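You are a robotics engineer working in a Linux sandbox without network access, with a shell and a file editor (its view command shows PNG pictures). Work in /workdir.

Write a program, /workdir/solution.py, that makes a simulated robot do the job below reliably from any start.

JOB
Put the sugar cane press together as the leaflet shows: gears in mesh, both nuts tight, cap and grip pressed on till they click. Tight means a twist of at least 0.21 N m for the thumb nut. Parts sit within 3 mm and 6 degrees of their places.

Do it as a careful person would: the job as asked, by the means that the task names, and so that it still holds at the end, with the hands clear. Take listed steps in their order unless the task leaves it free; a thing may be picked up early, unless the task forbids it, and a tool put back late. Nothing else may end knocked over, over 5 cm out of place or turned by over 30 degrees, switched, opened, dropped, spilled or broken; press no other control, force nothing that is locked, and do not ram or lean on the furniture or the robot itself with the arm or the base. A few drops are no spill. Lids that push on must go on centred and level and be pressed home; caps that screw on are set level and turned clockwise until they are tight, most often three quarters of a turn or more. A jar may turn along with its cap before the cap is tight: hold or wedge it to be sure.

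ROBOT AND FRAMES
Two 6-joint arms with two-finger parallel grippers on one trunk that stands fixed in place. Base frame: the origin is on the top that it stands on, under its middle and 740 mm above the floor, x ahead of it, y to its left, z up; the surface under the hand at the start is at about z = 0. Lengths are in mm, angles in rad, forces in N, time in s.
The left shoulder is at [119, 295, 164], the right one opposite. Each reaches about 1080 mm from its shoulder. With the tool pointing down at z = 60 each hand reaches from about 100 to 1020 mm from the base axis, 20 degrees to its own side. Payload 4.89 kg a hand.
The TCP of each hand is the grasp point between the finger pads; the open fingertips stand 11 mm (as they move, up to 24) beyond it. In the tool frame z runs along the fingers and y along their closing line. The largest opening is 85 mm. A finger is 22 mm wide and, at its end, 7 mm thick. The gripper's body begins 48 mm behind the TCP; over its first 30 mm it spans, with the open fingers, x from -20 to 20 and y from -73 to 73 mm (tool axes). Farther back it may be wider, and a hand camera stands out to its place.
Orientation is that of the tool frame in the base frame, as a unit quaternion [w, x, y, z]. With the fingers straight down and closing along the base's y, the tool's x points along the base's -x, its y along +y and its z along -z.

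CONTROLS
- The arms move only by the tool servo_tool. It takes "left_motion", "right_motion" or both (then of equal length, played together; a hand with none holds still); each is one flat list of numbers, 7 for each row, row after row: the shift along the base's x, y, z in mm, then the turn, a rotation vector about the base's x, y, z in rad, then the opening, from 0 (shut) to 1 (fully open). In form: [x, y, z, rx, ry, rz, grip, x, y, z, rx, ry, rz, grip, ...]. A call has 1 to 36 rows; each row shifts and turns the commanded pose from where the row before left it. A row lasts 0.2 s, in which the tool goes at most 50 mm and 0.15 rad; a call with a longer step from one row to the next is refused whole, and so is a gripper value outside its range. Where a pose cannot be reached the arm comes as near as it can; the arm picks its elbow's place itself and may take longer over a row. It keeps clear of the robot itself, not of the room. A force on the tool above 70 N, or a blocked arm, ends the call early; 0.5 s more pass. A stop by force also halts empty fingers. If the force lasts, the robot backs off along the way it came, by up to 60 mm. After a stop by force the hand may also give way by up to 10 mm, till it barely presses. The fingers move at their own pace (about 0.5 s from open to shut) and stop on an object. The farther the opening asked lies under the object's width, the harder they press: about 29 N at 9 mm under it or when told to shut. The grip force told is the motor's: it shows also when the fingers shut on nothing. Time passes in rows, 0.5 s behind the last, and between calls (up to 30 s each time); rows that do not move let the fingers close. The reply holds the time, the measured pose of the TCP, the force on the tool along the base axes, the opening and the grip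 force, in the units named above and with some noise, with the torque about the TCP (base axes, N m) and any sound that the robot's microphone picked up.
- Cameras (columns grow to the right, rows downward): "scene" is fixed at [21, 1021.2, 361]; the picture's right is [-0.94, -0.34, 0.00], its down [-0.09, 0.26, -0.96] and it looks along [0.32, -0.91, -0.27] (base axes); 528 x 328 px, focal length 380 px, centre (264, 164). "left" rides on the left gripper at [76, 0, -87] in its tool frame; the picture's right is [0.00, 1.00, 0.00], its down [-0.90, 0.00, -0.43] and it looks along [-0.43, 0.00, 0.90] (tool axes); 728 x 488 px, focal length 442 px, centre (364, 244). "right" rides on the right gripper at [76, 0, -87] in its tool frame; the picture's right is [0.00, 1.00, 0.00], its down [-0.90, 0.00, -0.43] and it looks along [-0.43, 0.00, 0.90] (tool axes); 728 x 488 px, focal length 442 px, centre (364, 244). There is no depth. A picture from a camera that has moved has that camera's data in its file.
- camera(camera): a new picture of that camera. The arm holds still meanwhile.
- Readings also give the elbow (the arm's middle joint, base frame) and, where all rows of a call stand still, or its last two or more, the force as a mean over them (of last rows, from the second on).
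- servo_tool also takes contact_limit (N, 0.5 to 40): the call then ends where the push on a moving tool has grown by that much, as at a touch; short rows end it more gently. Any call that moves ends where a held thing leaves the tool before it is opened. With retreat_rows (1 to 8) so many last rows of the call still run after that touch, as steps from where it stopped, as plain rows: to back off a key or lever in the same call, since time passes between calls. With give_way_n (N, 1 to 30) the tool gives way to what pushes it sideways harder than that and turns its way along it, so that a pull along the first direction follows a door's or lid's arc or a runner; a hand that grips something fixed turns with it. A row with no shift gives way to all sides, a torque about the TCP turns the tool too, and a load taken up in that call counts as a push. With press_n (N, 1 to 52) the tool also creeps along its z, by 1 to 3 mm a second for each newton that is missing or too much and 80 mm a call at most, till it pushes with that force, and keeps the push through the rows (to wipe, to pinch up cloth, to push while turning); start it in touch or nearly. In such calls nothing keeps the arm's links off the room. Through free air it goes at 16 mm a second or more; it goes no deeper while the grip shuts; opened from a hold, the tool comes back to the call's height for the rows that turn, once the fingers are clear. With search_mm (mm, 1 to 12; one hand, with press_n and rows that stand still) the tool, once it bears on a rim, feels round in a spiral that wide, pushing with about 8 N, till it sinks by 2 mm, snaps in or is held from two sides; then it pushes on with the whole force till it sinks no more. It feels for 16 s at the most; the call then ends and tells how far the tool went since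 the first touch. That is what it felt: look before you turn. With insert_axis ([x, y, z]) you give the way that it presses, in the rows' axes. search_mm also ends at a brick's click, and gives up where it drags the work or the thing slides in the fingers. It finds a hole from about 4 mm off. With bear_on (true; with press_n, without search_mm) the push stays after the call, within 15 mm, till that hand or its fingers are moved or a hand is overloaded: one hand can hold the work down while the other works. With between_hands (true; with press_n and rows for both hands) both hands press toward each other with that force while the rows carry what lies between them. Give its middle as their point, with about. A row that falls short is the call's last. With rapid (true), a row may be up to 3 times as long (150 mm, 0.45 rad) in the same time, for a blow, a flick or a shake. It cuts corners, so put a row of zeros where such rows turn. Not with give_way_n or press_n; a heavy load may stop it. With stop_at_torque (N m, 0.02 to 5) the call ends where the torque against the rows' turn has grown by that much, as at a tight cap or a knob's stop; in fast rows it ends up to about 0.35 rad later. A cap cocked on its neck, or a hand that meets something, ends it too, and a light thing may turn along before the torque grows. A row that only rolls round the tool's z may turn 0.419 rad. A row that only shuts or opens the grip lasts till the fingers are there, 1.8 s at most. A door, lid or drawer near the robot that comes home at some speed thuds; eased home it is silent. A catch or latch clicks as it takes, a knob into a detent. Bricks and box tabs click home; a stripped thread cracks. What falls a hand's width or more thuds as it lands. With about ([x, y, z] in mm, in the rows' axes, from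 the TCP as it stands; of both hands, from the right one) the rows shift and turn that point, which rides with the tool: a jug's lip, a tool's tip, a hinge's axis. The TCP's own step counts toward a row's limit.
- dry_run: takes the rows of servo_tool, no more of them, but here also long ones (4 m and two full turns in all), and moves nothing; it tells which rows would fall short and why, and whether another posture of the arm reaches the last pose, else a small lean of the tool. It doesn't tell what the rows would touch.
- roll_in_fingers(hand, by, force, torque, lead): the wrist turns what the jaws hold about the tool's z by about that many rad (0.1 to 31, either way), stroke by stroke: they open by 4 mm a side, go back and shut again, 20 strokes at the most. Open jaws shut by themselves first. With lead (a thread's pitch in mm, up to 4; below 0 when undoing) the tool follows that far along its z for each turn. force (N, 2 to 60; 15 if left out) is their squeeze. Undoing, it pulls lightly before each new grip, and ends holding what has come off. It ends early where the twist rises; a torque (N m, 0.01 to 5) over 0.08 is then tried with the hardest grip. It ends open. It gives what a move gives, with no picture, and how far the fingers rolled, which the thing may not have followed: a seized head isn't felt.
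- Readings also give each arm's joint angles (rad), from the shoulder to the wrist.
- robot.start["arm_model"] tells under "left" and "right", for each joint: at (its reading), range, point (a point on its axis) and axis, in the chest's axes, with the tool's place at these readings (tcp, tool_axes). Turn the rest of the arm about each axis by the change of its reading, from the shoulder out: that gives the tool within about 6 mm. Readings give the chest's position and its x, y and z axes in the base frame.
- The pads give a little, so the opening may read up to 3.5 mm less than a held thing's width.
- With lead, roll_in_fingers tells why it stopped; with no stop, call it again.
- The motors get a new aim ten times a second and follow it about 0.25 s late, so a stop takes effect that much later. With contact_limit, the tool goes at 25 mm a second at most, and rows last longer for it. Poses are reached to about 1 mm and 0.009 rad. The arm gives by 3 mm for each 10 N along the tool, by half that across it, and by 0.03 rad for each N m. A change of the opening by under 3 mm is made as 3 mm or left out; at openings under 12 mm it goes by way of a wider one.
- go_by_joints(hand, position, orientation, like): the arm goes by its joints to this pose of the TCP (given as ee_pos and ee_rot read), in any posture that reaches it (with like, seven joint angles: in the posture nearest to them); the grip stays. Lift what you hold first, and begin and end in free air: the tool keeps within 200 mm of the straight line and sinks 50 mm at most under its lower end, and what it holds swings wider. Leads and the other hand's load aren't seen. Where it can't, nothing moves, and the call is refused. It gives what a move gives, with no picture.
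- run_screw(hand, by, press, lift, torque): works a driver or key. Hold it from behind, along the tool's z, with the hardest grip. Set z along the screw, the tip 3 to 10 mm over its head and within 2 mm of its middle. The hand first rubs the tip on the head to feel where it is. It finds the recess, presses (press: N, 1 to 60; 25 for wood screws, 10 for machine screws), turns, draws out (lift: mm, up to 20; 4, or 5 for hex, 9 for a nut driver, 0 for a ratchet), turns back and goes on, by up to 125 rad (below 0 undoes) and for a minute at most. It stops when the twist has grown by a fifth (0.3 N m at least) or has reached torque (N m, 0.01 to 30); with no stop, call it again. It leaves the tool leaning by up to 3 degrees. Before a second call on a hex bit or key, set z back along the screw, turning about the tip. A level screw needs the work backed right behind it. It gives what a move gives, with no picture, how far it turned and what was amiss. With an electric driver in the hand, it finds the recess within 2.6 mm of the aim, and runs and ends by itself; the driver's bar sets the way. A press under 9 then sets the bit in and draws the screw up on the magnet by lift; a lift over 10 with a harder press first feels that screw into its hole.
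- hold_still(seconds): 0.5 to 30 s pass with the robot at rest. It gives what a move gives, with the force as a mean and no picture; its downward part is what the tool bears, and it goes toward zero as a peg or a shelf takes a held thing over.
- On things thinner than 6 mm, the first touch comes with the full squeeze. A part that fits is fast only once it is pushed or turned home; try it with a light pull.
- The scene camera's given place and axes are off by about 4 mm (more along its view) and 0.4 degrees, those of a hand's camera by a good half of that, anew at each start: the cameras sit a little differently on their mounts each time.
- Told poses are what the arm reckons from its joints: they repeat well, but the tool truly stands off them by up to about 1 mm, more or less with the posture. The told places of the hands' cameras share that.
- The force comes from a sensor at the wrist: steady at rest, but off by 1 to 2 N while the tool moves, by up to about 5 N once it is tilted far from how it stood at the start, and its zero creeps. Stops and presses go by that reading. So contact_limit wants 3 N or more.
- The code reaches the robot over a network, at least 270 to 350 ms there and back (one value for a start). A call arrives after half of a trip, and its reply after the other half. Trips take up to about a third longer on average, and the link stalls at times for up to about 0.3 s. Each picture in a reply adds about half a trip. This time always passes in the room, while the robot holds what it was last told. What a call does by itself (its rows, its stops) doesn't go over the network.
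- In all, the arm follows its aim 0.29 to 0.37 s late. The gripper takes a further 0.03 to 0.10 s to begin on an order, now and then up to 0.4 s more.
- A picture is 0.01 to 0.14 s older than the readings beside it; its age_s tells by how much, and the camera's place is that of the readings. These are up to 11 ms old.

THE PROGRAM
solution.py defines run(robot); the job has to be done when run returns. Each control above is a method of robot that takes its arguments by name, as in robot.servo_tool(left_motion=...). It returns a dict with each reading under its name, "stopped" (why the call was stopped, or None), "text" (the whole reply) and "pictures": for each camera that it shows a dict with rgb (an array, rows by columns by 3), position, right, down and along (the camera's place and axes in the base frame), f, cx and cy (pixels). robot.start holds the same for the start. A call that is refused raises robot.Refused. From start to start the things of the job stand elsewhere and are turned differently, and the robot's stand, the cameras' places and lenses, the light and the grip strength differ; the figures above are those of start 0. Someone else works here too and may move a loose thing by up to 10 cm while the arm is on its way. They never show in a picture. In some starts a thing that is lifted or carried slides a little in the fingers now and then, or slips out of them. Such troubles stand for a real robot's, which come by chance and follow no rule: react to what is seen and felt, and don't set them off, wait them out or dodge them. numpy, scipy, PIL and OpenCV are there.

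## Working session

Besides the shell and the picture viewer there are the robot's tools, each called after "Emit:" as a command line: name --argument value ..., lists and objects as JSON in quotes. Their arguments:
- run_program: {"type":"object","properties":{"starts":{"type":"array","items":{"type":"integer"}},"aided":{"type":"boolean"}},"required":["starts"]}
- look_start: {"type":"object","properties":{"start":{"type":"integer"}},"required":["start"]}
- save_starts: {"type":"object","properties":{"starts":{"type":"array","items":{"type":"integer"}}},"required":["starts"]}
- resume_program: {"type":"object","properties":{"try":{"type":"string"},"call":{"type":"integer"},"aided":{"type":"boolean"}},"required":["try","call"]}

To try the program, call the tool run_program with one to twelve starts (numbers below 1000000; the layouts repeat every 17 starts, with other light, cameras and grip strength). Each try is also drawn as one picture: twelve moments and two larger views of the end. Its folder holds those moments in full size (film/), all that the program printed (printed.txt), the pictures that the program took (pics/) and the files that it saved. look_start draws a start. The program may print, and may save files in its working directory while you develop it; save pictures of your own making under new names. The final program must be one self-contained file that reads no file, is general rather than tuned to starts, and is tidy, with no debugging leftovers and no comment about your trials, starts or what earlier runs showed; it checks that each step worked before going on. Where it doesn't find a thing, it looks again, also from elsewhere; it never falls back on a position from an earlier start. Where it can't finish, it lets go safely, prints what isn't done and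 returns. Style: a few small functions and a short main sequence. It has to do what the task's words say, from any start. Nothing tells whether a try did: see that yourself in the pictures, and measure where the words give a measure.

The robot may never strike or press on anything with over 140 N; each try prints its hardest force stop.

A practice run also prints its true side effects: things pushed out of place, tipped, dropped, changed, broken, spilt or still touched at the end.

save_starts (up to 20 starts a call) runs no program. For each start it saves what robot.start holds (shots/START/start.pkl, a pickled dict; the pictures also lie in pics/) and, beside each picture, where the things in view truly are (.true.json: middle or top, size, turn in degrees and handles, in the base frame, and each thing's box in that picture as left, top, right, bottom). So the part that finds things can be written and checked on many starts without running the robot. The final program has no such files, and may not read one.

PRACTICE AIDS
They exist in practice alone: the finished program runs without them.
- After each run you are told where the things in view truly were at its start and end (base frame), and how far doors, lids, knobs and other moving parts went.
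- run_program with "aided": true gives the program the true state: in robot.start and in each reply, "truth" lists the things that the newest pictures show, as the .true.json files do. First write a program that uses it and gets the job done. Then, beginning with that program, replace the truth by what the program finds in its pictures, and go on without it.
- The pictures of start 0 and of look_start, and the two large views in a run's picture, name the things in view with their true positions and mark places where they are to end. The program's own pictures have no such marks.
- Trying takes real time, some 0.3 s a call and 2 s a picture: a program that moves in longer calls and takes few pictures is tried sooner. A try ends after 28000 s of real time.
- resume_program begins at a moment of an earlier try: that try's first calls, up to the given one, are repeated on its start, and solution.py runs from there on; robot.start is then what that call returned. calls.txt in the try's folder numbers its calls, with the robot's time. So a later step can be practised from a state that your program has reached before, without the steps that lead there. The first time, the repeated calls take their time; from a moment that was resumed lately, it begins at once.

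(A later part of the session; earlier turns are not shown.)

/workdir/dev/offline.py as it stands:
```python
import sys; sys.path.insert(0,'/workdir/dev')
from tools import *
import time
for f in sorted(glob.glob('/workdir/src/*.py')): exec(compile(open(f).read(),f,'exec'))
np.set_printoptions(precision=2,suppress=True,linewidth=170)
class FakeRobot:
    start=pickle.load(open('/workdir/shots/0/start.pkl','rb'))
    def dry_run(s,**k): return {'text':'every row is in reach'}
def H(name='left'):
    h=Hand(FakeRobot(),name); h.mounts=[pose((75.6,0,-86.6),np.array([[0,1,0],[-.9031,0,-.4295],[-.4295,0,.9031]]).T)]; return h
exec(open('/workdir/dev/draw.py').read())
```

```bash
cd /workdir; cat src/d_arms.py src/e_bench.py
```

```text
# ---------------------------------------------------------------- the arms

DOWN = pose(turn=PI * Y)
STROKE = 85.0
WRIST, SIDESTEP, KNUCKLE, UPPER_ARM, FOREARM = 242.0, 134.0, 100.0, 425.0, 392.0


class Hand:
    """One arm with its gripper, its camera and the part that it holds (posed in the tool frame)."""

    def __init__(self, robot, name):
        self.robot, self.name, self.side = robot, name, 1 if name == "left" else -1
        self.shoulder = np.add(robot.start["chest position"], robot.start["arm_model"][name]["point"][0])
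        self.reading, self.grip, self.load = robot.start, 1.0, None
        self.correction, self.mounts, self.base = np.eye(4), [], None

    def read(self, what):
        return np.array(self.reading[f"{self.name}_{what}"])

    @property
    def tool(self):
        return pose(self.read("ee_pos"), Rotation.from_quat(np.roll(self.read("ee_rot"), -1)).as_matrix())

    @property
    def opening(self):
        return float(self.read("opening"))

    @property
    def mount(self):
        mean = np.mean(self.mounts, axis=0)
        return pose(mean[:3, 3], Rotation.from_matrix(mean[:3, :3]).as_matrix())

    @property
    def held(self):
        return Thing(self.load.kind, self.tool @ self.load.pose)

    def look(self):
        view = View(self.robot.camera(camera=self.name)["pictures"][self.name], self)
        self.mounts.append(inverse(self.tool) @ view.told)
        return view

    def roll_axes(self, wrist, z):
        """The normal of the arm's plane, and the tool's x and y when the last joint is at zero."""
        x, y, _ = wrist - self.shoulder
        bearing = np.arctan2(y, x) + self.side * np.arcsin(min(1.0, SIDESTEP / np.hypot(x, y)))
        normal = np.array([-np.sin(bearing), np.cos(bearing), 0])
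        outward = unit(np.cross(z, normal))
        return normal, -outward, np.cross(outward, z)

    def posture(self, tool):
        """The wrist's radius and bearing from the shoulder, the tool's height, its lean and its roll."""
        z = tool[:3, 2]
        wrist = tool[:3, 3] - WRIST * z
        _, x0, y0 = self.roll_axes(wrist, z)
        x, y, _ = wrist - self.shoulder
        return np.array([np.hypot(x, y), np.arctan2(y, x), tool[2, 3], *z[:2], np.arctan2(tool[:3, 0] @ y0, tool[:3, 0] @ x0)])

    def tool_at(self, posture):
        radius, bearing, height, zx, zy, roll = posture
        z = np.array([zx, zy, -np.sqrt(1 - zx ** 2 - zy ** 2)])
        wrist = np.r_[self.shoulder[:2] + polar(radius, bearing)[0], height - WRIST * z[2]]
        return pose(wrist + WRIST * z, np.column_stack([*self.roll_axes(wrist, z)[1:], z])) @ at(yaw=roll)

    def links(self, tool):
        """The arm as rods (end, end, radius), or None where the tool is out of its easy reach."""
        z = tool[:3, 2]
        wrist = tool[:3, 3] - WRIST * z
        radius, *_, roll = self.posture(tool)
        normal, x0, _ = self.roll_axes(wrist, z)
        inward, knuckle = -self.side * normal, wrist + KNUCKLE * x0
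        span = knuckle - SIDESTEP * inward - self.shoulder
        length = np.linalg.norm(span)
        if radius < 275 or abs(roll) > 2.9 or abs(z @ normal) > 0.8 or not 165 < length < 790:
            return None
        lift = np.arccos((UPPER_ARM ** 2 + length ** 2 - FOREARM ** 2) / (2 * UPPER_ARM * length))
        elbow = self.shoulder + Rotation.from_rotvec(-lift * normal).apply(span * UPPER_ARM / length)
        housing = self.shoulder + SIDESTEP * inward
        return [(self.shoulder, housing + 10 * inward, 62), (housing, elbow + SIDESTEP * inward, 55),
                (elbow, self.shoulder + span, 45), (self.shoulder + span, knuckle, 50), (knuckle, wrist, 50),
                (wrist, tool[:3, 3] - 135 * z, 42)]

    def path(self, *stops, pace=45.0):
        """Poses through the stops that swing round the shoulder, in steps that the arm takes in a row."""
        poses = [stops[0]]
        for start, end in zip(stops, stops[1:]):
            a, b = self.posture(start), self.posture(end)
            for count in itertools.count(1 + int(gap(start, end) / pace)):
                leg = [self.tool_at(p) for p in np.linspace(a, b, count + 1)]
                if all(gap(A, B) < 45 and np.linalg.norm(turn_between(A, B)) < 0.14 for A, B in zip(leg, leg[1:])):
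                    break
            poses += leg[1:]
        return poses

    def motion(self, poses):
        rows = [(*(B[:3, 3] - A[:3, 3]), *turn_between(A, B), self.grip) for A, B in zip(poses, poses[1:])]
        return {f"{self.name}_motion": np.ravel(rows).tolist()}

    def reaches(self, poses):
        some = poses[:-1:1 + len(poses) // 30] + poses[-1:]
        return "every row is in reach" in self.robot.dry_run(**self.motion(some))["text"]

    def follow(self, poses, **options):
        """Move through the poses, the first being the present one. Returns why the move was stopped, if it was."""
        poses = poses + poses[-1:]
        for k in range(0, len(poses) - 1, 36):
            self.reading = self.robot.servo_tool(**self.motion(poses[k:k + 37]), **options)
            if self.reading["stopped"]:
                return self.reading["stopped"]

    def move(self, tool, pace=45.0, **options):
        return self.follow(self.path(self.tool, tool, pace=pace), **options)

    def rise(self, by, **options):
        return self.move(at(z=by) @ self.tool, **options)

    def settle(self, tool, tips=((0, 0, 0),)):
        """Come as near to a pose as the arm can, judged by how far off sideways these points of the tool frame are."""
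        for attempt in range(6):
            if np.abs(apply(tool, tips) - apply(self.tool, tips))[:, :2].max() < 0.25 + 0.05 * attempt and gap(tool, self.tool) < 1:
                return
            self.move(tool, contact_limit=8)

    def open_to(self, width):
        self.grip = float(np.clip(width / STROKE, 0, 1))
        self.follow([self.tool] * 2)


# ---------------------------------------------------------------- the bench

# Where the left hand looks at the table from, as x, y, z and pitch; mirrored for the right hand.
LOOKOUTS = ((450, 330, 395, 0.3), (300, 290, 395, 0.3), (290, 300, 230, 0.9), (260, 70, 230, 0.9),
            (300, 60, 395, 0.3), (450, 60, 395, 0.3), (605, 100, 395, 0.3), (605, 380, 395, 0.3))
STOCK = {"plate": 1, "holder": 1, "rack": 1, "pan": 1, "crank": 1, "side roller": 3, "gear": 3, "spacer": 2,
         "washer": 2, "grip": 1, "bushing": 3, "cap": 1, "nut": 2}
# How the parts may lie about, as tilt and height of the support.
STANDING, LYING, UPSIDE_DOWN = (0, 0), (PI / 2, 0), (PI, 0)
RESTS = {"side roller": [STANDING, LYING], "spacer": [(0, 8), STANDING, LYING], "washer": [(0, 17), STANDING],
         "grip": [STANDING, LYING, UPSIDE_DOWN], "bushing": [STANDING, (1.16, 0), UPSIDE_DOWN],
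         "cap": [STANDING, LYING, UPSIDE_DOWN], "nut": [STANDING, LYING]}


def room(hand, tool, opening, obstacles, load=None):
    """How far the fingers, the rest of the hand with its load, and the arm stay from the obstacles and the table."""
    links = hand.links(tool)
    if links is None:
        return np.zeros(3)
    boxes = hand_boxes(round(opening))
    if load:
        boxes = np.vstack([boxes, np.ravel([load.skin.min(0), load.skin.max(0)], order="F")])
    low, high = boxes[:, ::2], boxes[:, 1::2]
    local = apply(inverse(tool), obstacles)
    local = local[((local > low.min(0) - 30) & (local < high.max(0) + 30)).all(1), None]
    gaps = np.linalg.norm(local - np.clip(local, low, high), axis=2).min(0, initial=30)
    heights = tool[2, 3] + np.minimum(low * tool[2, :3], high * tool[2, :3]).sum(1)
    tall = obstacles[(obstacles[:, 2] > 40) & (np.hypot(*(obstacles - hand.shoulder).T[:2]) > 90)]
    arm = [np.linalg.norm(tall - a - np.outer(np.clip((tall - a) @ (b - a) / ((b - a) @ (b - a)), 0, 1), b - a),
                          axis=1).min(initial=200) - radius for a, b, radius in links]
    return np.array([gaps[[0, 1, 3, 4]].min(), np.delete(np.minimum(gaps, heights), [0, 1, 3, 4]).min(), min(arm)])


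class Bench:
    """The two hands and what is known to stand on the table."""

    def __init__(self, robot):
        self.robot, self.hands = robot, [Hand(robot, "left"), Hand(robot, "right")]
        self.fixed = [Thing("post", at(*place[:2])) for place in [np.zeros(2)] + [hand.shoulder for hand in self.hands]]
        self.built, self.loose = [], []

    @property
    def things(self):
        return self.fixed + self.built + self.loose

    def obstacles(self, but=None):
        return np.vstack([thing.skin for thing in self.things if thing is not but])

    def route(self, hand, start, end):
        """The lowest way up, across and down that leaves good room."""
        obstacles, ways, wanted = self.obstacles(), [], 22 if gap(start, end) > 5 else 10
        for height in np.unique(np.maximum((0, 120, 170, 220, 270, 330, 400), max(start[2, 3], end[2, 3]))):
            above = [at(z=height - T[2, 3]) @ T for T in (start, end)]
            least = min(room(hand, T, hand.opening, obstacles, hand.load).min() for T in hand.path(*above))
            ways.append((min(least, wanted), -height, above))
            if least >= wanted:
                break
        return hand.path(start, *max(ways, key=lambda way: way[:2])[2], end)

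    def travel(self, hand, tool):
        stopped = hand.follow(self.route(hand, hand.tool, tool))
        if stopped or gap(hand.tool, tool) > 6:
            raise Trouble(f"the {hand.name} hand did not get where it was sent ({stopped or 'out of reach'})")

    def park(self, hand):
        rest = at(520, 430 * hand.side, 430) @ DOWN
        if gap(hand.tool, rest) > 10:
            self.travel(hand, rest)

    def use(self, hand):
        """Clear the way for a hand."""
        for other in self.hands:
            if other is not hand:
                self.park(other)

    def look_from(self, hand, tool):
        self.travel(hand, tool)
        return hand.look()

    def inspect(self, hand, tool):
        """Two pictures of what lies before the fingers: one with the tool rolled aside, one from this pose."""
        obstacles = self.obstacles()
        rolled = (tool @ at(yaw=roll) for roll in np.sign(hand.posture(tool)[5]) * np.array([-1.5, 1.5, -1, 1, -0.5, 0.5]))
        aside = next((T for T in rolled if room(hand, T, hand.opening, obstacles).min() > 10
                      and hand.reaches(self.route(hand, hand.tool, T))), at(z=30) @ tool)
        return [self.look_from(hand, aside), self.look_from(hand, tool)]

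    def survey(self, shift=0.0):
        """Pictures of the whole table from both hands."""
        views = []
        for hand in self.hands:
            self.use(hand)
            hand.open_to(STROKE)
            for x, y, z, pitch in LOOKOUTS:
                views.append(self.look_from(hand, pose((x, (y + shift) * hand.side, z), pitch * Y) @ DOWN))
        return views

    def take_stock(self, views):
        """Find everything that isn't built in yet."""
        self.loose = []
        built = [thing.kind for thing in self.built]
        for kind, count in STOCK.items():
            rests = [resting(kind, *rest) for rest in RESTS.get(kind, [STANDING])]
            count -= sum(kind.split()[-1] in name for name in built)
            if count and kind == "side roller":
                self.loose += find_rollers(rests, views, self.things, count, "drive roller" not in built)
            elif count:
                self.loose += find(kind, rests, views, self.things, count)
        for thing in self.loose:
            if thing.kind == "grip" and thing.lying:
                thing.pose = darker_end_first(thing, views)

    def calibrate(self, hand, views):
        """Learn how a hand's camera points, and where this arm finds the base, by looking at it from three sides."""
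        self.use(hand)
        far = best_views([view for view in views if view.hand is hand], self.built[0].middle, 2)
        base = locate(self.built[0], far, shift=6, turn=0.03)[0]
        close = [self.look_from(hand, base.pose @ at(z=z, yaw=yaw) @ DOWN)
                 for z, yaw in ((230, 0), (230, PI), (230, PI / 2), (160, PI / 2))]
        hand.base, pointing = align(base, close + far, base.pose, (3, 3, 1, 0, 0, 0.02, 0, 0, 0, 0.01, 0.01, 0.002),
                                    reaches=(6, 4, 3, 2, 1.5))
        hand.correction, self.built[0].pose = hand.correction @ pointing, hand.base
        if evidence(self.built[0], close).mean() < 0.45:
            raise Trouble("the base was not seen clearly")
        return close

    def get_bearings(self):
        for hand in self.hands:
            hand.rise(430 - hand.tool[2, 3])
        for hand in sorted(self.hands, key=lambda hand: -hand.side * hand.tool[1, 3]):
            self.park(hand)
        views = self.survey()
        for hand in self.hands:
            hand.correction = camera_offset([view for view in views if view.hand is hand])
        self.fixed.append(find_leaflet(views))
        plate = find("plate", [np.eye(4)], views, self.fixed)
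        self.built = find("base", [np.eye(4)], views, self.fixed + plate)
        if not self.built:
            raise Trouble("the base was not found")
        if self.built[0].pose[1, 0] > 0:
            self.built[0].pose = self.built[0].pose @ at(yaw=PI)
        for hand in self.hands[::-1]:
            views += self.calibrate(hand, views)
        self.take_stock(views)
```

```bash
cd /workdir; cat src/f_handling.py src/g_steps.py
```

```text
# ---------------------------------------------------------------- handling

PAD = 8.0       # from the fingertips back to the point on which a part is held
SLACK = 14.0    # how much wider than a part the fingers open
ROUND = np.arange(24) * PI / 12
ACROSS = np.array([0, PI])


@dataclass
class Hold:
    """How a standing part is held: its width, the height of the fingertips, turns about its z, places along its x."""
    width: float
    tips: float
    turns: np.ndarray
    places: tuple = (0,)


HOLDS = {"pan": Hold(58.4, 2.5, ACROSS, (-29, 29)), "side roller": Hold(14, 87, ROUND), "drive roller": Hold(14, 87, ROUND),
         "spacer": Hold(20, 62, ROUND), "plate": Hold(50, 2.5, ACROSS), "bushing": Hold(29, 4, ROUND),
         "washer": Hold(24, -6, ROUND), "nut": Hold(27.6, 3, ROUND), "gear": Hold(53.3, 3, ROUND[1::2]),
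         "crank": Hold(29, 2.5, ACROSS, (16,)), "grip": Hold(25, 35, ROUND), "cap": Hold(20.6, 3, ROUND)}


@dataclass
class Move:
    """A hand, the part that it takes, the tool's pose in that part's frame, its width there, and where it is to go."""
    hand: Hand
    part: Thing
    grasp: np.ndarray
    width: float
    goal: np.ndarray


def lowest_tip(tool, width):
    return min(apply(tool, corners_of(*b))[:, 2].min() for b in hand_boxes(round(width))[[0, 3]])


def hold_for_fallen(part):
    if part.kind == "bushing":
        return Hold(29, 12 - PAD, ACROSS) if part.lying else Hold(20.2, -4 - PAD, ROUND)
    height = part.shape.skin[:, 2].mean() if part.lying else min(12, part.shape.middle[2])
    return Hold(2 * part.shape.high[1], height - PAD, ACROSS if part.lying else ROUND)


def grasps(part, leans):
    """Tool poses that hold a part where it is, with its width there."""
    hold = HOLDS[part.kind] if part.upright else hold_for_fallen(part)
    for x, turn, lean in itertools.product(hold.places, hold.turns, leans):
        spot = at(*apply(part.pose, (x, 0, hold.tips + PAD)), yaw_of(part.pose, 1) - PI / 2 + turn)
        tool = spot @ pose(turn=lean * Y) @ DOWN @ at(z=PAD - tip_reach(hold.width))
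        yield at(z=max(0.0, 2.5 - lowest_tip(tool, hold.width))) @ tool, hold.width


def plan(bench, parts, goals_for, leans):
    """The roomiest way to take one of the parts to one of its goals that the arm can follow, or None."""
    options, eases = [], {}

    def ease(hand, tool, width):
        key = (hand.name, part, *np.round(tool[:3].ravel(), 2))
        if key not in eases:
            least = (room(hand, tool, width + SLACK, obstacles) / (1.5, 6, 8)).min() * (tool[2, 2] < -0.45)
            eases[key] = min(least, 5) - 0.1 * abs(hand.posture(tool)[5]) - 3 * (1 + tool[2, 2]) if least > 1 else -np.inf
        return eases[key]

    for part, hand in itertools.product(parts, bench.hands):
        obstacles = bench.obstacles(but=part)
        for tool, width in grasps(part, leans):
            grasp = inverse(part.pose) @ tool
            if hand.side * tool[1, 3] > -170 and ease(hand, tool, width) > -np.inf:
                for goal in goals_for(hand):
                    both = ease(hand, tool, width), ease(hand, at(z=10) @ goal @ grasp, width)
                    options.append((min(both) + 0.3 * sum(both) + hand.side * tool[1, 3] / 2000, Move(hand, part, grasp, width, goal)))
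    for score, move in sorted(options, key=lambda option: -option[0])[:25]:
        if score > -np.inf:
            bench.use(move.hand)
            start, end = move.part.pose @ move.grasp, move.goal @ move.grasp
            if move.hand.reaches(bench.route(move.hand, move.hand.tool, start) + bench.route(move.hand, start, end)):
                return move


def clear_of(thing, tool, width):
    """The tool's pose raised till the fingertips are well above a thing."""
    return at(z=thing.skin[:, 2].max() + 22 - lowest_tip(tool, width)) @ tool


def pick(bench, move):
    """Take a part, having looked at it from near by."""
    hand, part = move.hand, move.part
    hand.open_to(move.width + SLACK)
    views = bench.inspect(hand, clear_of(part, part.pose @ move.grasp, move.width))
    hexagonal = "roller" in part.kind and part.upright
    seen, clear = locate(part, views, bench.things, shift=4, turn=PI / 6 if hexagonal else 0.08, rise=1)
    if clear < 0.33:
        raise Trouble(f"the {part.kind} is not where it was")
    spin = at(yaw=yaw_of(seen.pose) - yaw_of(part.pose) if hexagonal else 0.0)
    if part.kind == "gear":
        spin = max((at(), at(yaw=PI / 6)), key=lambda T: evidence(Thing("gear", seen.pose @ T), views).sum())
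        seen.pose = seen.pose @ spin
    part.pose, move.grasp, move.goal = seen.pose, inverse(spin) @ move.grasp, move.goal @ spin
    tool = part.pose @ move.grasp
    if hand.move(clear_of(part, tool, move.width)) or hand.move(tool, contact_limit=8):
        raise Trouble(f"the fingers met something beside the {part.kind}")
    hand.settle(tool)
    hand.open_to(0)
    if not -4.5 < hand.opening - move.width < 2:
        raise Trouble(f"the fingers missed the {part.kind}")
    bench.loose.remove(part)
    inside = inverse(hand.tool) @ part.pose
    hand.load = Thing(part.kind, at(y=-apply(inside, apply(move.grasp, (0, 0, tip_reach(move.width) - PAD)))[1]) @ inside)


def check_load(bench, hand):
    """See how the part sits in the fingers now: most likely as it did or a little lower, else anyhow between the pads."""
    view, others = hand.look(), neighbours(hand.held, bench.built)
    kind, expected = hand.load.kind, view.tool @ hand.load.pose
    pads = view.tool @ at(z=tip_reach(hand.opening) - PAD) @ pose(turn=PI / 2 * X)

    def clearness(T):
        return evidence(Thing(kind, T), [view], others).mean()

    sunk = max((at(z=-depth) @ expected for depth in np.arange(-2, 10, 0.4)), key=clearness)
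    shifted = Thing(kind, sweep(Thing(kind, sunk), [view], pads, 5, 0.25, others))
    shifted = align(shifted, [view], pads, (2, 2, 0, 0, 0, 0.05), others)[0]
    print(f"   still {clearness(expected):.2f} sunk {clearness(sunk):.2f} by {expected[2, 3] - sunk[2, 3]:.1f} shifted {clearness(shifted):.2f}", apply(inverse(view.tool), Thing(kind, shifted).middle) - hand.load.middle, np.degrees(turn_between(hand.load.pose, inverse(view.tool) @ shifted)))
    seen = shifted if clearness(shifted) > clearness(sunk) + 0.1 else sunk
    if clearness(seen) < 0.3:
        raise Trouble(f"the {kind} has slipped")
    hand.load = Thing(kind, inverse(view.tool) @ seen)


def carry(bench, hand, goal):
    """Bring the held part over its goal, just clear of what stands there."""
    skin, obstacles = Thing(hand.load.kind, goal).skin, bench.obstacles()
    under = cKDTree(skin[:, :2]).query(obstacles[:, :2], distance_upper_bound=8)[0] < 8
    above = at(z=obstacles[under, 2].max(initial=0) + 14 - skin[:, 2].min())
    bench.travel(hand, above @ goal @ inverse(hand.load.pose))
    return above


def let_go(hand):
    part = hand.held
    hand.open_to(hand.opening + 2 + SLACK)
    hand.load = None
    hand.move(clear_of(part, hand.tool, hand.opening), contact_limit=10)


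def free_spots(bench, rest):
    """Poses in which a part could rest like this on an empty patch of the table."""
    obstacles = cKDTree(bench.obstacles()[:, :2])
    grid = np.mgrid[230:560:15, -400:400:15].reshape(2, -1).T
    grid = grid[np.min([np.hypot(*(grid - hand.shoulder[:2]).T) for hand in bench.hands], axis=0) > 320]
    space = np.minimum(obstacles.query(grid)[0], 170)
    spots = [grid[np.argmax(space * region)] for region in (grid[:, 1] > 0, grid[:, 1] < 0, abs(grid[:, 1]) < 150)]
    return [at(*spot, 0, yaw) @ rest for spot in spots for yaw in ROUND[::2]]


def fetch(bench, parts):
    """Stand one of the parts, which lie or are hard to get at, on an open patch of the table."""
    parts = [part for part in parts if part.pose[2, 2] > -0.7] or parts
    goals = free_spots(bench, resting(parts[0].kind, 0 if parts[0].pose[2, 2] > -0.7 else PI / 2))
    move = plan(bench, parts, lambda hand: goals, np.arange(-4, 5) * PI / 12)
    if not move:
        raise Trouble(f"there is no room to take the {parts[0].kind}")
    hand = move.hand
    pick(bench, move)
    carry(bench, hand, move.goal)
    check_load(bench, hand)
    hand.move(at(z=4) @ move.goal @ inverse(hand.load.pose), contact_limit=4)
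    hand.rise(-10, contact_limit=4)
    bench.loose.append(Thing(hand.load.kind, move.goal))
    let_go(hand)


# ---------------------------------------------------------------- the leaflet's steps

TIGHT = 0.3     # N m
PITCH = 2.0
# Where a part does not go in, it is tried turned (hexagons only) and shifted along the tool's x and y.
TURNS = (0.38, -0.38)
SHIFTS = ((1, 0), (-1, 0), (0, 1), (0, -1), (2, 0), (-2, 0), (1.3, 1.3), (-1.3, -1.3), (1.3, -1.3), (-1.3, 1.3))


def enter(hand, step, goal):
    """Lower the held part a little way into its fit, trying round about where it does not go in."""
    tries = [(0, 0, 0)] + [(turn, 0, 0) for turn in TURNS if step.kind in ("gear", "crank")] + [(0, *xy) for xy in SHIFTS]
    for turn, x, y in tries:
        offset = turn, x, y
        start = goal @ at(z=step.entry - step.z + 2.5, yaw=turn) @ inverse(hand.load.pose) @ at(x, y)
        hand.move(start, contact_limit=6)
        hand.settle(start, [hand.load.pose[:3, 3], hand.load.middle])
        hand.rise(-7.5, pace=0.8, contact_limit=4)
        print("   entered", offset, start[2, 3] - hand.tool[2, 3])
        if start[2, 3] - hand.tool[2, 3] > 2.5 + step.lead_in:
            return
        hand.move(start)
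    raise Trouble(f"the {step.kind} does not go onto its place")


def push_home(hand, step, goal):
    """Lower the held part onto its seat, feeling for the fit where it sticks."""
    for _ in range(3):
        hand.rise(goal[2, 3] - 3 - hand.held.pose[2, 3], pace=2.5, contact_limit=7)
        print("   above seat", hand.held.pose[:3, 3] - goal[:3, 3])
        if hand.held.pose[2, 3] - goal[2, 3] < step.drop + 2:
            return
        hand.follow([hand.tool], press_n=10, search_mm=3)
    raise Trouble(f"the {step.kind} does not go down to its seat")


def slide_on(hand, step, goal, twist):
    enter(hand, step, goal @ at(yaw=twist))
    if twist:
        hand.rise(step.entry - step.z - 7.5 + goal[2, 3] - hand.held.pose[2, 3], contact_limit=7)
        hand.move(at(z=hand.held.pose[2, 3] - goal[2, 3]) @ goal @ inverse(hand.load.pose))
    push_home(hand, step, goal)


def screw_on(hand, step, goal, twist):
    enter(hand, step, goal)
    for _ in range(5):
        hand.reading = hand.robot.roll_in_fingers(hand=hand.name, by=31, torque=TIGHT, lead=PITCH)
        if hand.reading["stopped"]:
            return


def press_on(hand, step, goal, twist):
    enter(hand, step, goal)
    for force in (20, 35, 45):
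        hand.follow([hand.tool] * 10, press_n=force)
        print("   above seat", hand.held.pose[:3, 3] - goal[:3, 3])
        if "click" in hand.reading["text"]:
            return
    raise Trouble(f"the {step.kind} did not click")


@dataclass
class Step:
    """Where a part belongs in the base's frame, and how it gets there.

    Its close fit begins at the height entry, and it is in once it has gone lead_in deeper. It may be let go drop above
    its seat. mate is the kind of part onto which it goes, if that has to be looked at first.
    """
    kind: str
    x: float
    z: float
    entry: float
    fit: callable = slide_on
    lead_in: float = 3.0
    drop: float = 0.0
    yaw: float = 0.0
    mate: str = ""

    def goals(self, hand):
        period = 0 if "roller" in self.kind else SHAPES[self.kind].period
        yaws = np.arange(0, 2 * PI - 0.01, period) if period else ROUND
        return [hand.base @ at(self.x, 0, self.z, self.yaw + yaw) for yaw in yaws]


STEPS = [Step("pan", 0, 30, 45),
         Step("side roller", -48, 32, 45), Step("drive roller", 0, 32, 45), Step("side roller", 48, 32, 45),
         *[Step("spacer", x, 30, 144.5) for x in RODS],
         Step("plate", 0, 119, 144.5),
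         *[Step("bushing", x, 119, 132, drop=6) for x in AXES],
         *[Step("washer", x, 129, 144.5, drop=6) for x in RODS],
         *[Step("nut", x, 131, 144.5, screw_on, lead_in=-9) for x in RODS],
         *[Step("gear", x, 133, 148, yaw=PI / 12, mate="side roller") for x in (-48, 48)],
         Step("gear", 0, 133, 157, mate="drive roller"),
         Step("crank", 0, 147, 157, mate="drive roller"),
         Step("cap", 0, 158, 166, press_on, lead_in=-9, mate="drive roller"),
         Step("grip", THROW, 157, 187, press_on, mate="crank")]


def choose(bench, step):
    """Decide which hand takes which of the step's parts and how, first fetching one out if none can be used as it lies."""
    for _ in range(4):
        parts = [thing for thing in bench.loose if thing.kind == step.kind]
        if not parts:
            raise Trouble(f"no {step.kind} was found")
        move = plan(bench, [part for part in parts if part.upright], step.goals, [0])
        if move:
            return move
        fetch(bench, parts)
    raise Trouble(f"the {step.kind} is hard to get at")


def see_mate(bench, step, move):
    """The pose of the shaft or pin onto which the part goes."""
    mate = min((thing for thing in bench.built if thing.kind == step.mate), key=lambda thing: gap(thing.pose, move.goal))
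    move.hand.open_to(move.width + SLACK)
    views = bench.inspect(move.hand, clear_of(mate, move.goal @ move.grasp, move.width))
    seen, clear = locate(mate, views, bench.built, shift=2.5, turn=0.1 if mate.kind == "crank" else PI / 6, rise=1)
    if clear > 0.33:
        mate.pose = seen.pose
    return mate.pose @ at(THROW * (mate.kind == "crank"))


def install(bench, step):
    move = choose(bench, step)
    hand = move.hand
    mate = see_mate(bench, step, move) if step.mate else None
    pick(bench, move)
    goal, twist = move.goal, 0.0
    if step.mate:
        goal[:2, 3], twist = mate[:2, 3], wrap(yaw_of(mate) - yaw_of(goal), PI / 3)
    carry(bench, hand, goal @ at(yaw=twist * (step.fit is slide_on)))
    check_load(bench, hand)
    step.fit(hand, step, goal, twist)
    let_go(hand)
    part, clear = locate(Thing(step.kind, goal), [hand.look()], bench.built, shift=2, turn=0.02, rise=1)
    bench.built.append(Thing(step.kind, goal))


def do(bench, step):
    """Carry out a step; after any trouble, see where everything is now and try again."""
    for shift in (0, 40, -40, 20, -20, 0):
        try:
            return install(bench, step)
        except Trouble as trouble:
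            print(f"{step.kind}: {trouble}")
        for hand in bench.hands:
            if hand.load and hand.opening < 3:
                hand.load = None
            if hand.load: raise Trouble("dev stop")
        bench.take_stock(bench.survey(shift))
        for t in bench.loose: print(describe(t))
    raise Trouble(f"the {step.kind} could not be put in its place")
```

```bash
cd /workdir; cat dev/build.py dev/main1.py dev/spy.py dev/h1.py dev/draw.py; ls runs/018_start1; ls start0 start0/pics
```

```text
"""python3 dev/build.py [dev main file [last step [state file]]] -> solution.py"""
import sys,glob,base64,pickle
src=''.join(open(f).read() for f in sorted(glob.glob('/workdir/src/*.py')))
if len(sys.argv)>1:
    src+='\n\n'+open('/workdir/dev/draw.py').read()+'\n'+open('/workdir/dev/spy.py').read()
    src+='\n'+open(f'/workdir/dev/{sys.argv[1]}').read()
    src+=f'\nLAST={sys.argv[2] if len(sys.argv)>2 else 99}\nSTATE=None\n'
    if len(sys.argv)>3:
        b=open(sys.argv[3],'rb').read(); src+=f'STATE={base64.b64encode(b)!r}\nARM_MODEL={pickle.load(open("/workdir/shots/0/start.pkl","rb"))["arm_model"]!r}\n'; print('resume at call',pickle.loads(b)['n'])
open('/workdir/solution.py','w').write(src); compile(src,'solution.py','exec'); print(len(src.splitlines()),'lines')
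def run(robot):
    global ROBOT
    start_log(); ROBOT=robot=Spy(robot); robot.keep=True
    if STATE: robot.start.setdefault('arm_model',ARM_MODEL)
    bench=Bench(robot); first=0
    try:
        if STATE:
            st=pickle.loads(base64.b64decode(STATE)); load_state(bench,st); first=st['k']
        else:
            bench.get_bearings()
            for t in bench.loose: print(describe(t))
        for k,step in list(enumerate(STEPS))[first:LAST]:
            save_state(bench,k); print('STEP',k,step.kind,step.x)
            do(bench,step)
        save_state(bench,LAST)
    except Exception: traceback.print_exc(file=sys.stdout)
    flush_shots(); pickle.dump(robot.pics,open('pics.pkl','wb'))
import sys, pickle, time, traceback
from PIL import Image
np.set_printoptions(precision=2,suppress=True,linewidth=200)
class Spy:
    """logs calls, keeps pictures and the newest truth"""
    def __init__(s,robot):
        s.r=robot; s.start=robot.start; s.Refused=robot.Refused; s.n=0; s.pics=[]; s.truth=robot.start.get('truth'); s.keep=False; s.last=robot.start
    def __getattr__(s,name):
        f=getattr(s.r,name)
        def call(**k):
            r=f(**k); s.n+=1
            if name=='camera':
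                s.truth=r.get('truth')
                if s.keep: s.pics.append(dict(hand=k['camera'],pic=r['pictures'][k['camera']],truth=s.truth,reading={a:b for a,b in s.last.items() if a not in('pictures','truth')}))
            elif name=='dry_run':
                if 'every row is in reach' not in r['text']: print(f'   #{s.n} dry_run:',r['text'][:110])
            else:
                s.last=r
                h=k.get('hand') or ('left' if 'left_motion' in k else 'right')
                opts={a:b for a,b in k.items() if not a.endswith('_motion')}
                extra=[l for l in r['text'].splitlines() if l.split(':')[0] not in r and l.strip()]
                extra+=[f'{a}={r[a]}' for a in r if 'sound' in a or a in('fingers rolled',)]
                if VERBOSE or r['stopped'] or set(opts)-{'contact_limit'} or extra:
                    print(f"   #{s.n} t={r['time_s']} {name} {h} {opts} pos={r[h+'_ee_pos']} F={r[h+'_ft_force']} M={r[h+'_moment']} open={r[h+'_opening']} | {brief(r['stopped'])} | {extra}")
            return r
        return call
VERBOSE=False; STOPLEN=300
def start_log(): sys.stdout=open('log.txt','w',buffering=1)
import base64, zlib, os
SHOTS=[]
def shot(views,things,others=(),label=''):
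    for v in views[-1:]:
        try: SHOTS.append(draw(v,things,300,others,pad=18,label=f'{ROBOT.n} '+label))
        except Exception as e: print('shot failed',e)
def flush_shots():
    for k in range(0,len(SHOTS),24):
        o=np.zeros((4*300,6*300,3),np.uint8)
        for j,i in enumerate(SHOTS[k:k+24]): o[j//6*300:j//6*300+i.shape[0],j%6*300:j%6*300+i.shape[1]]=i[:300,:300]
        Image.fromarray(o[:300*(-(-len(SHOTS[k:k+24])//6))]).save(f'shots{k//24}.png')
NAME={'juice pan':'pan','top plate':'plate','spacer tube':'spacer','bronze bushing':'bushing','gear wheel':'gear','thumb nut':'nut','press crank':'crank','crank grip':'grip','shaft cap':'cap','roller holder':'holder','parts board':'rack'}
def true_of(t):
    c=[u for u in (ROBOT.truth or []) if NAME.get(u['name'],u['name'])==t.kind]
    if not c: return ''
    u=min(c,key=lambda u:np.linalg.norm(t.middle-u['centre'])); return f"true {u['centre']} yaw {u['yaw']} tilt {u.get('tilt')}"
def describe(t): return f"{t.kind} mid {t.middle} yaw {np.degrees(yaw_of(t.pose)):.1f} tilt {np.degrees(np.arccos(min(1,t.pose[2,2]))):.1f}"
def hook(name,after):
    f=globals()[name]
    def g(*a,**k):
        r=f(*a,**k); after(r,*a,**k); return r
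    globals()[name]=g
def caller(): return sys._getframe(3).f_code.co_name
def on_locate(r,thing,views,others=(),*a,**k):
    if caller() in ('find','calibrate'): return
    print(f'  #{ROBOT.n} locate[{caller()}] {describe(r[0])} moved {r[0].middle-thing.middle} clear {r[1]:.2f}',true_of(r[0])); shot(views,[r[0]],[o for o in neighbours(thing,others)],f'{caller()} {r[1]:.2f}')
def on_align(r,thing,views,frame,doubt,others=(),*a,**k):
    if caller() in ('locate','calibrate','camera_offset'): return
    t=Thing(thing.kind,r[0]); c=evidence(t,views,others).mean(); d=inverse(frame)@r[0]@inverse(thing.pose)@frame
    print(f'  #{ROBOT.n} align[{caller()}] {describe(t)}',true_of(t)); shot(views,[t],others,f'{caller()} {c:.2f}')
def on_plan(r,bench,parts,*a):
    if r is None: print('  plan: none',[describe(p) for p in parts]); return
    A,B=r.part.pose@r.grasp,r.goal@r.grasp; o=bench.obstacles(but=r.part)
    print(f'  #{ROBOT.n} plan {r.hand.name} {describe(r.part)} from {r.hand.posture(A)} room {room(r.hand,A,r.width+SLACK,o)} to {B[:3,3]} {r.hand.posture(B)[3:]} room {room(r.hand,at(z=10)@B,r.width+SLACK,o)}')
hook('locate',on_locate); hook('align',on_align); hook('plan',on_plan)
def save_state(bench,k):
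    st=dict(k=k,n=ROBOT.n,**{g:[(t.kind,t.pose) for t in getattr(bench,g)] for g in('fixed','built','loose')},hands=[(h.correction,h.mount,h.base,h.grip) for h in bench.hands])
    pickle.dump(st,open(f'state{k}.pkl','wb')); print(f'== state {k} at call {ROBOT.n} t={ROBOT.last["time_s"]}')
def load_state(bench,st):
    for g in('fixed','built','loose'): setattr(bench,g,[Thing(*t) for t in st[g]])
    for h,(c,m,b,g) in zip(bench.hands,st['hands']): h.correction,h.mounts,h.base,h.grip=c,[m]*10,b,g
    ROBOT.n=st['n']

def brief(t):
    if not t: return ''
    if 'changed by as much as was asked' in t: return 'touch'
    return t[:400]
exec(open('/workdir/dev/offline.py').read())
def views_of(run,state):
    P=pickle.load(open(f'/workdir/runs/{run}/pics.pkl','rb')); st=pickle.load(open(f'/workdir/runs/{run}/{state}.pkl','rb'))
    hs={n:Hand(FakeRobot(),n) for n in('left','right')}
    for h,(c,m,b,g) in zip(hs.values(),st['hands']): h.correction,h.mounts,h.base=c,[m],b
    V=[]
    for p in P:
        h=hs[p['hand']]; h.reading=p['reading']; v=View(p['pic'],h); v.truth=p['truth']; V.append(v)
    return hs,V,st
if __name__=='__main__':
    hs,V,st=views_of('015_start1','state12'); ims=[]
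    for i,v in enumerate(V):
        for x in AXES:
            top=apply(v.hand.base,(x,0,150 if x else 158)); d=np.linalg.norm(v.camera[:3,3]-top); uv=v.project(top)
            if d<175 and v.shows(uv,40) and v.open_ground[v.cells(uv)]:
                u=uv.astype(int); im=cv2.resize(np.uint8(v.image[u[1]-40:u[1]+40,u[0]-40:u[0]+40]),None,fx=3.75,fy=3.75,interpolation=cv2.INTER_CUBIC); cv2.putText(im,f'{i} {x} d{d:.0f}',(3,12),0,.45,(255,255,0)); ims.append(im)
    ims+= [ims[0]*0]*(-len(ims)%6)
    Image.fromarray(np.vstack([np.hstack(ims[i:i+6]) for i in range(0,len(ims),6)])).save('/workdir/pics/m.png')
def draw(view,things,size=330,others=(),pad=14,label='',dots=True):
    uv=np.vstack([view.project(apply(t.pose,view.edges_of(t,[o for o in others if o is not t])[0])) for t in things]+[view.project(things[0].middle)[None]])
    lo=np.clip(uv.min(0)-pad,0,view.size-20).astype(int); hi=np.maximum((uv.max(0)+pad).astype(int),lo+20)
    crop=np.uint8(np.clip(view.image[lo[1]:hi[1],lo[0]:hi[0]],0,255)); k=min(size/max(crop.shape[:2]),6)
    im=cv2.resize(crop,None,fx=k,fy=k,interpolation=cv2.INTER_CUBIC)
    for u in uv if dots else []: cv2.circle(im,tuple(np.round(((u-lo+.5)*k-.5)*16).astype(int)),11,(0,255,0),-1,cv2.LINE_AA,4)
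    if label: cv2.putText(im,label,(3,12),0,.42,(255,255,0),1)
    return im
calls.txt
film
film.png
log.txt
pics
pics.pkl
printed.txt
shots0.png
solution.py
state14.pkl
state15.pkl
state16.pkl
state17.pkl
start0:
pics

start0/pics:
000_left.json
000_left.png
000_right.json
000_right.png
000_scene.json
000_scene.png
```

```bash
cd /workdir; grep -n "STEP 17" -A60 runs/018_start1/log.txt | cut -c1-260
```

```text
39:STEP 17 crank 0
40-  plan: none ['crank mid [ 200.83 -196.11   20.  ] yaw 29.4 tilt 0.0']
41-  #590 plan right crank mid [ 200.83 -196.11   20.  ] yaw 29.4 tilt 0.0 from [293.68   0.96  28.29  -0.23  -0.13  -0.03] room [ 30.    30.   109.62] to [215.04  99.09  28.29] [-0.13 -0.22 -0.01] room [30.   30.   94.48]
42-  #596 locate[pick] crank mid [ 200.06 -196.38   20.12] yaw 29.4 tilt 0.0 moved [-0.77 -0.28  0.12] clear 0.71 true [201.0, -196.0, 20.0] yaw 30.0 tilt 0
43-  #601 align[check_load] crank mid [230.36 127.05  27.68] yaw 60.0 tilt 7.4 true [231.0, 127.0, 28.0] yaw 60.0 tilt 8
44-   still 0.63 sunk 0.64 by 1.6 shifted 0.73 [-2.38  0.01  5.58] [ 0.    7.34 -0.  ]
45-   #603 t=1688.2 servo_tool right {'contact_limit': 4} pos=[214.5, 99.0, 27.9] F=[0.8, 1.2, 2.6] M=[-0.08, 0.05, 0.01] open=27.5 | touch | []
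46-  #607 plan left crank mid [230. 125.  20.] yaw 60.0 tilt 0.0 from [358.71  -1.13  26.25   0.     0.    -1.79] room [ 30.    30.   104.26] to [379.92 -66.71 172.28] [-0.   -0.    0.81] room [ 14.14  30.   110.88]
47-  #613 locate[see_mate] drive roller mid [380.74 -50.02  97.69] yaw 92.4 tilt 0.0 moved [ 0.84  0.41 -0.29] clear 0.52 true [380.0, -50.0, 99.0] yaw -158.0 tilt 0
48-  #619 locate[pick] crank mid [229.66 123.02  18.48] yaw 60.1 tilt 0.0 moved [-0.34 -1.98 -1.52] clear 0.67 true [230.0, 125.0, 20.0] yaw 60.0 tilt 0
49-  #626 align[check_load] crank mid [382.86 -98.44 200.99] yaw -87.4 tilt 1.1 true [383.0, -100.0, 200.0] yaw -87.0 tilt 0
50-   still 0.68 sunk 0.69 by -0.4 shifted 0.67 [ 0.54  0.   -1.95] [-0.   -0.78  0.  ]
51-   #634 t=1758.8 servo_tool left {'contact_limit': 4} pos=[381.4, -66.3, 181.4] F=[-0.8, 0.5, -1.5] M=[-0.1, -0.09, -0.01] open=27.5 | touch | []
52-   entered (0, 0, 0) 3.4489071721855282
53-   #638 t=1766.1 servo_tool left {'contact_limit': 4} pos=[387.1, -64.8, 181.4] F=[-0.3, 0.3, -1.4] M=[-0.12, -0.02, 0.0] open=27.5 | touch | []
54-   entered (0.38, 0, 0) 3.4489071721855282
55-   #646 t=1779.9 servo_tool left {'contact_limit': 4} pos=[375.0, -65.1, 180.9] F=[-0.3, 0.1, -1.8] M=[-0.08, -0.08, -0.02] open=27.5 | touch | []
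56-   entered (-0.38, 0, 0) 3.9489071721855282
57-   #650 t=1787.3 servo_tool left {'contact_limit': 4} pos=[381.9, -65.3, 182.8] F=[-0.1, 0.4, -1.6] M=[-0.1, -0.01, 0.0] open=27.5 | touch | []
58-   entered (0, 1, 0) 2.0533713596373673
59-   #655 t=1795.8 servo_tool left {'contact_limit': 4} pos=[380.6, -67.1, 180.5] F=[-0.2, 0.5, -1.5] M=[-0.18, -0.04, 0.03] open=27.5 | touch | []
60-   entered (0, -1, 0) 4.344442984733689
61-   #661 t=1805.4 servo_tool left {'contact_limit': 4} pos=[382.0, -66.1, 182.4] F=[0.1, 0.9, -1.9] M=[-0.14, -0.01, -0.01] open=27.5 | touch | []
62-   entered (0, 0, 1) 2.449191311413756
63-   #668 t=1816.9 servo_tool left {'contact_limit': 4} pos=[380.7, -66.1, 180.7] F=[0.1, -0.4, -1.4] M=[-0.07, 0.0, -0.02] open=27.5 | touch | []
64-   entered (0, 0, -1) 4.1486230329573175
65-   #672 t=1823.5 servo_tool left {'contact_limit': 4} pos=[381.3, -64.2, 182.9] F=[0.4, -0.6, -1.7] M=[-0.07, -0.01, -0.01] open=27.5 | touch | []
66-   entered (0, 2, 0) 1.9578355470892177
67-   #676 t=1830.8 servo_tool left {'contact_limit': 4} pos=[381.3, -68.0, 180.5] F=[-0.1, 0.8, -1.7] M=[-0.08, 0.02, -0.01] open=27.5 | touch | []
68-   entered (0, -2, 0) 4.339978797281844
69-   #680 t=1837.5 servo_tool left {'contact_limit': 4} pos=[382.8, -64.7, 182.5] F=[-0.5, 0.5, -1.9] M=[-0.15, -0.01, 0.0] open=27.5 | touch | []
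70-   entered (0, 1.3, 1.3) 2.3550799968696197
71-   #686 t=1847.5 servo_tool left {'contact_limit': 4} pos=[379.7, -67.1, 180.5] F=[0.3, 0.5, -1.6] M=[-0.08, 0.01, -0.01] open=27.5 | touch | []
72-   entered (0, -1.3, -1.3) 4.342734347501448
73-   #691 t=1855.6 servo_tool left {'contact_limit': 4} pos=[379.8, -65.3, 182.7] F=[0.0, 0.7, -1.8] M=[-0.14, -0.04, -0.01] open=27.5 | touch | []
74-   entered (0, 1.3, -1.3) 2.154341234876256
75-   #700 t=1869.6 servo_tool left {'contact_limit': 4} pos=[382.9, -67.5, 181.8] F=[0.0, 1.0, -1.7] M=[-0.11, 0.05, 0.0] open=27.5 | touch | []
76-   entered (0, -1.3, 1.3) 3.043473109494812
77-crank: the crank does not go onto its place
78-Traceback (most recent call last):
79-  File "solution.py", line 1280, in run
80-    do(bench,step)
81-    ~~^^^^^^^^^^^^
82-  File "solution.py", line 1176, in do
83-    if hand.load: raise Trouble("dev stop")
84-                  ^^^^^^^^^^^^^^^^^^^^^^^^^
85-<run_path>.Trouble: dev stop
```

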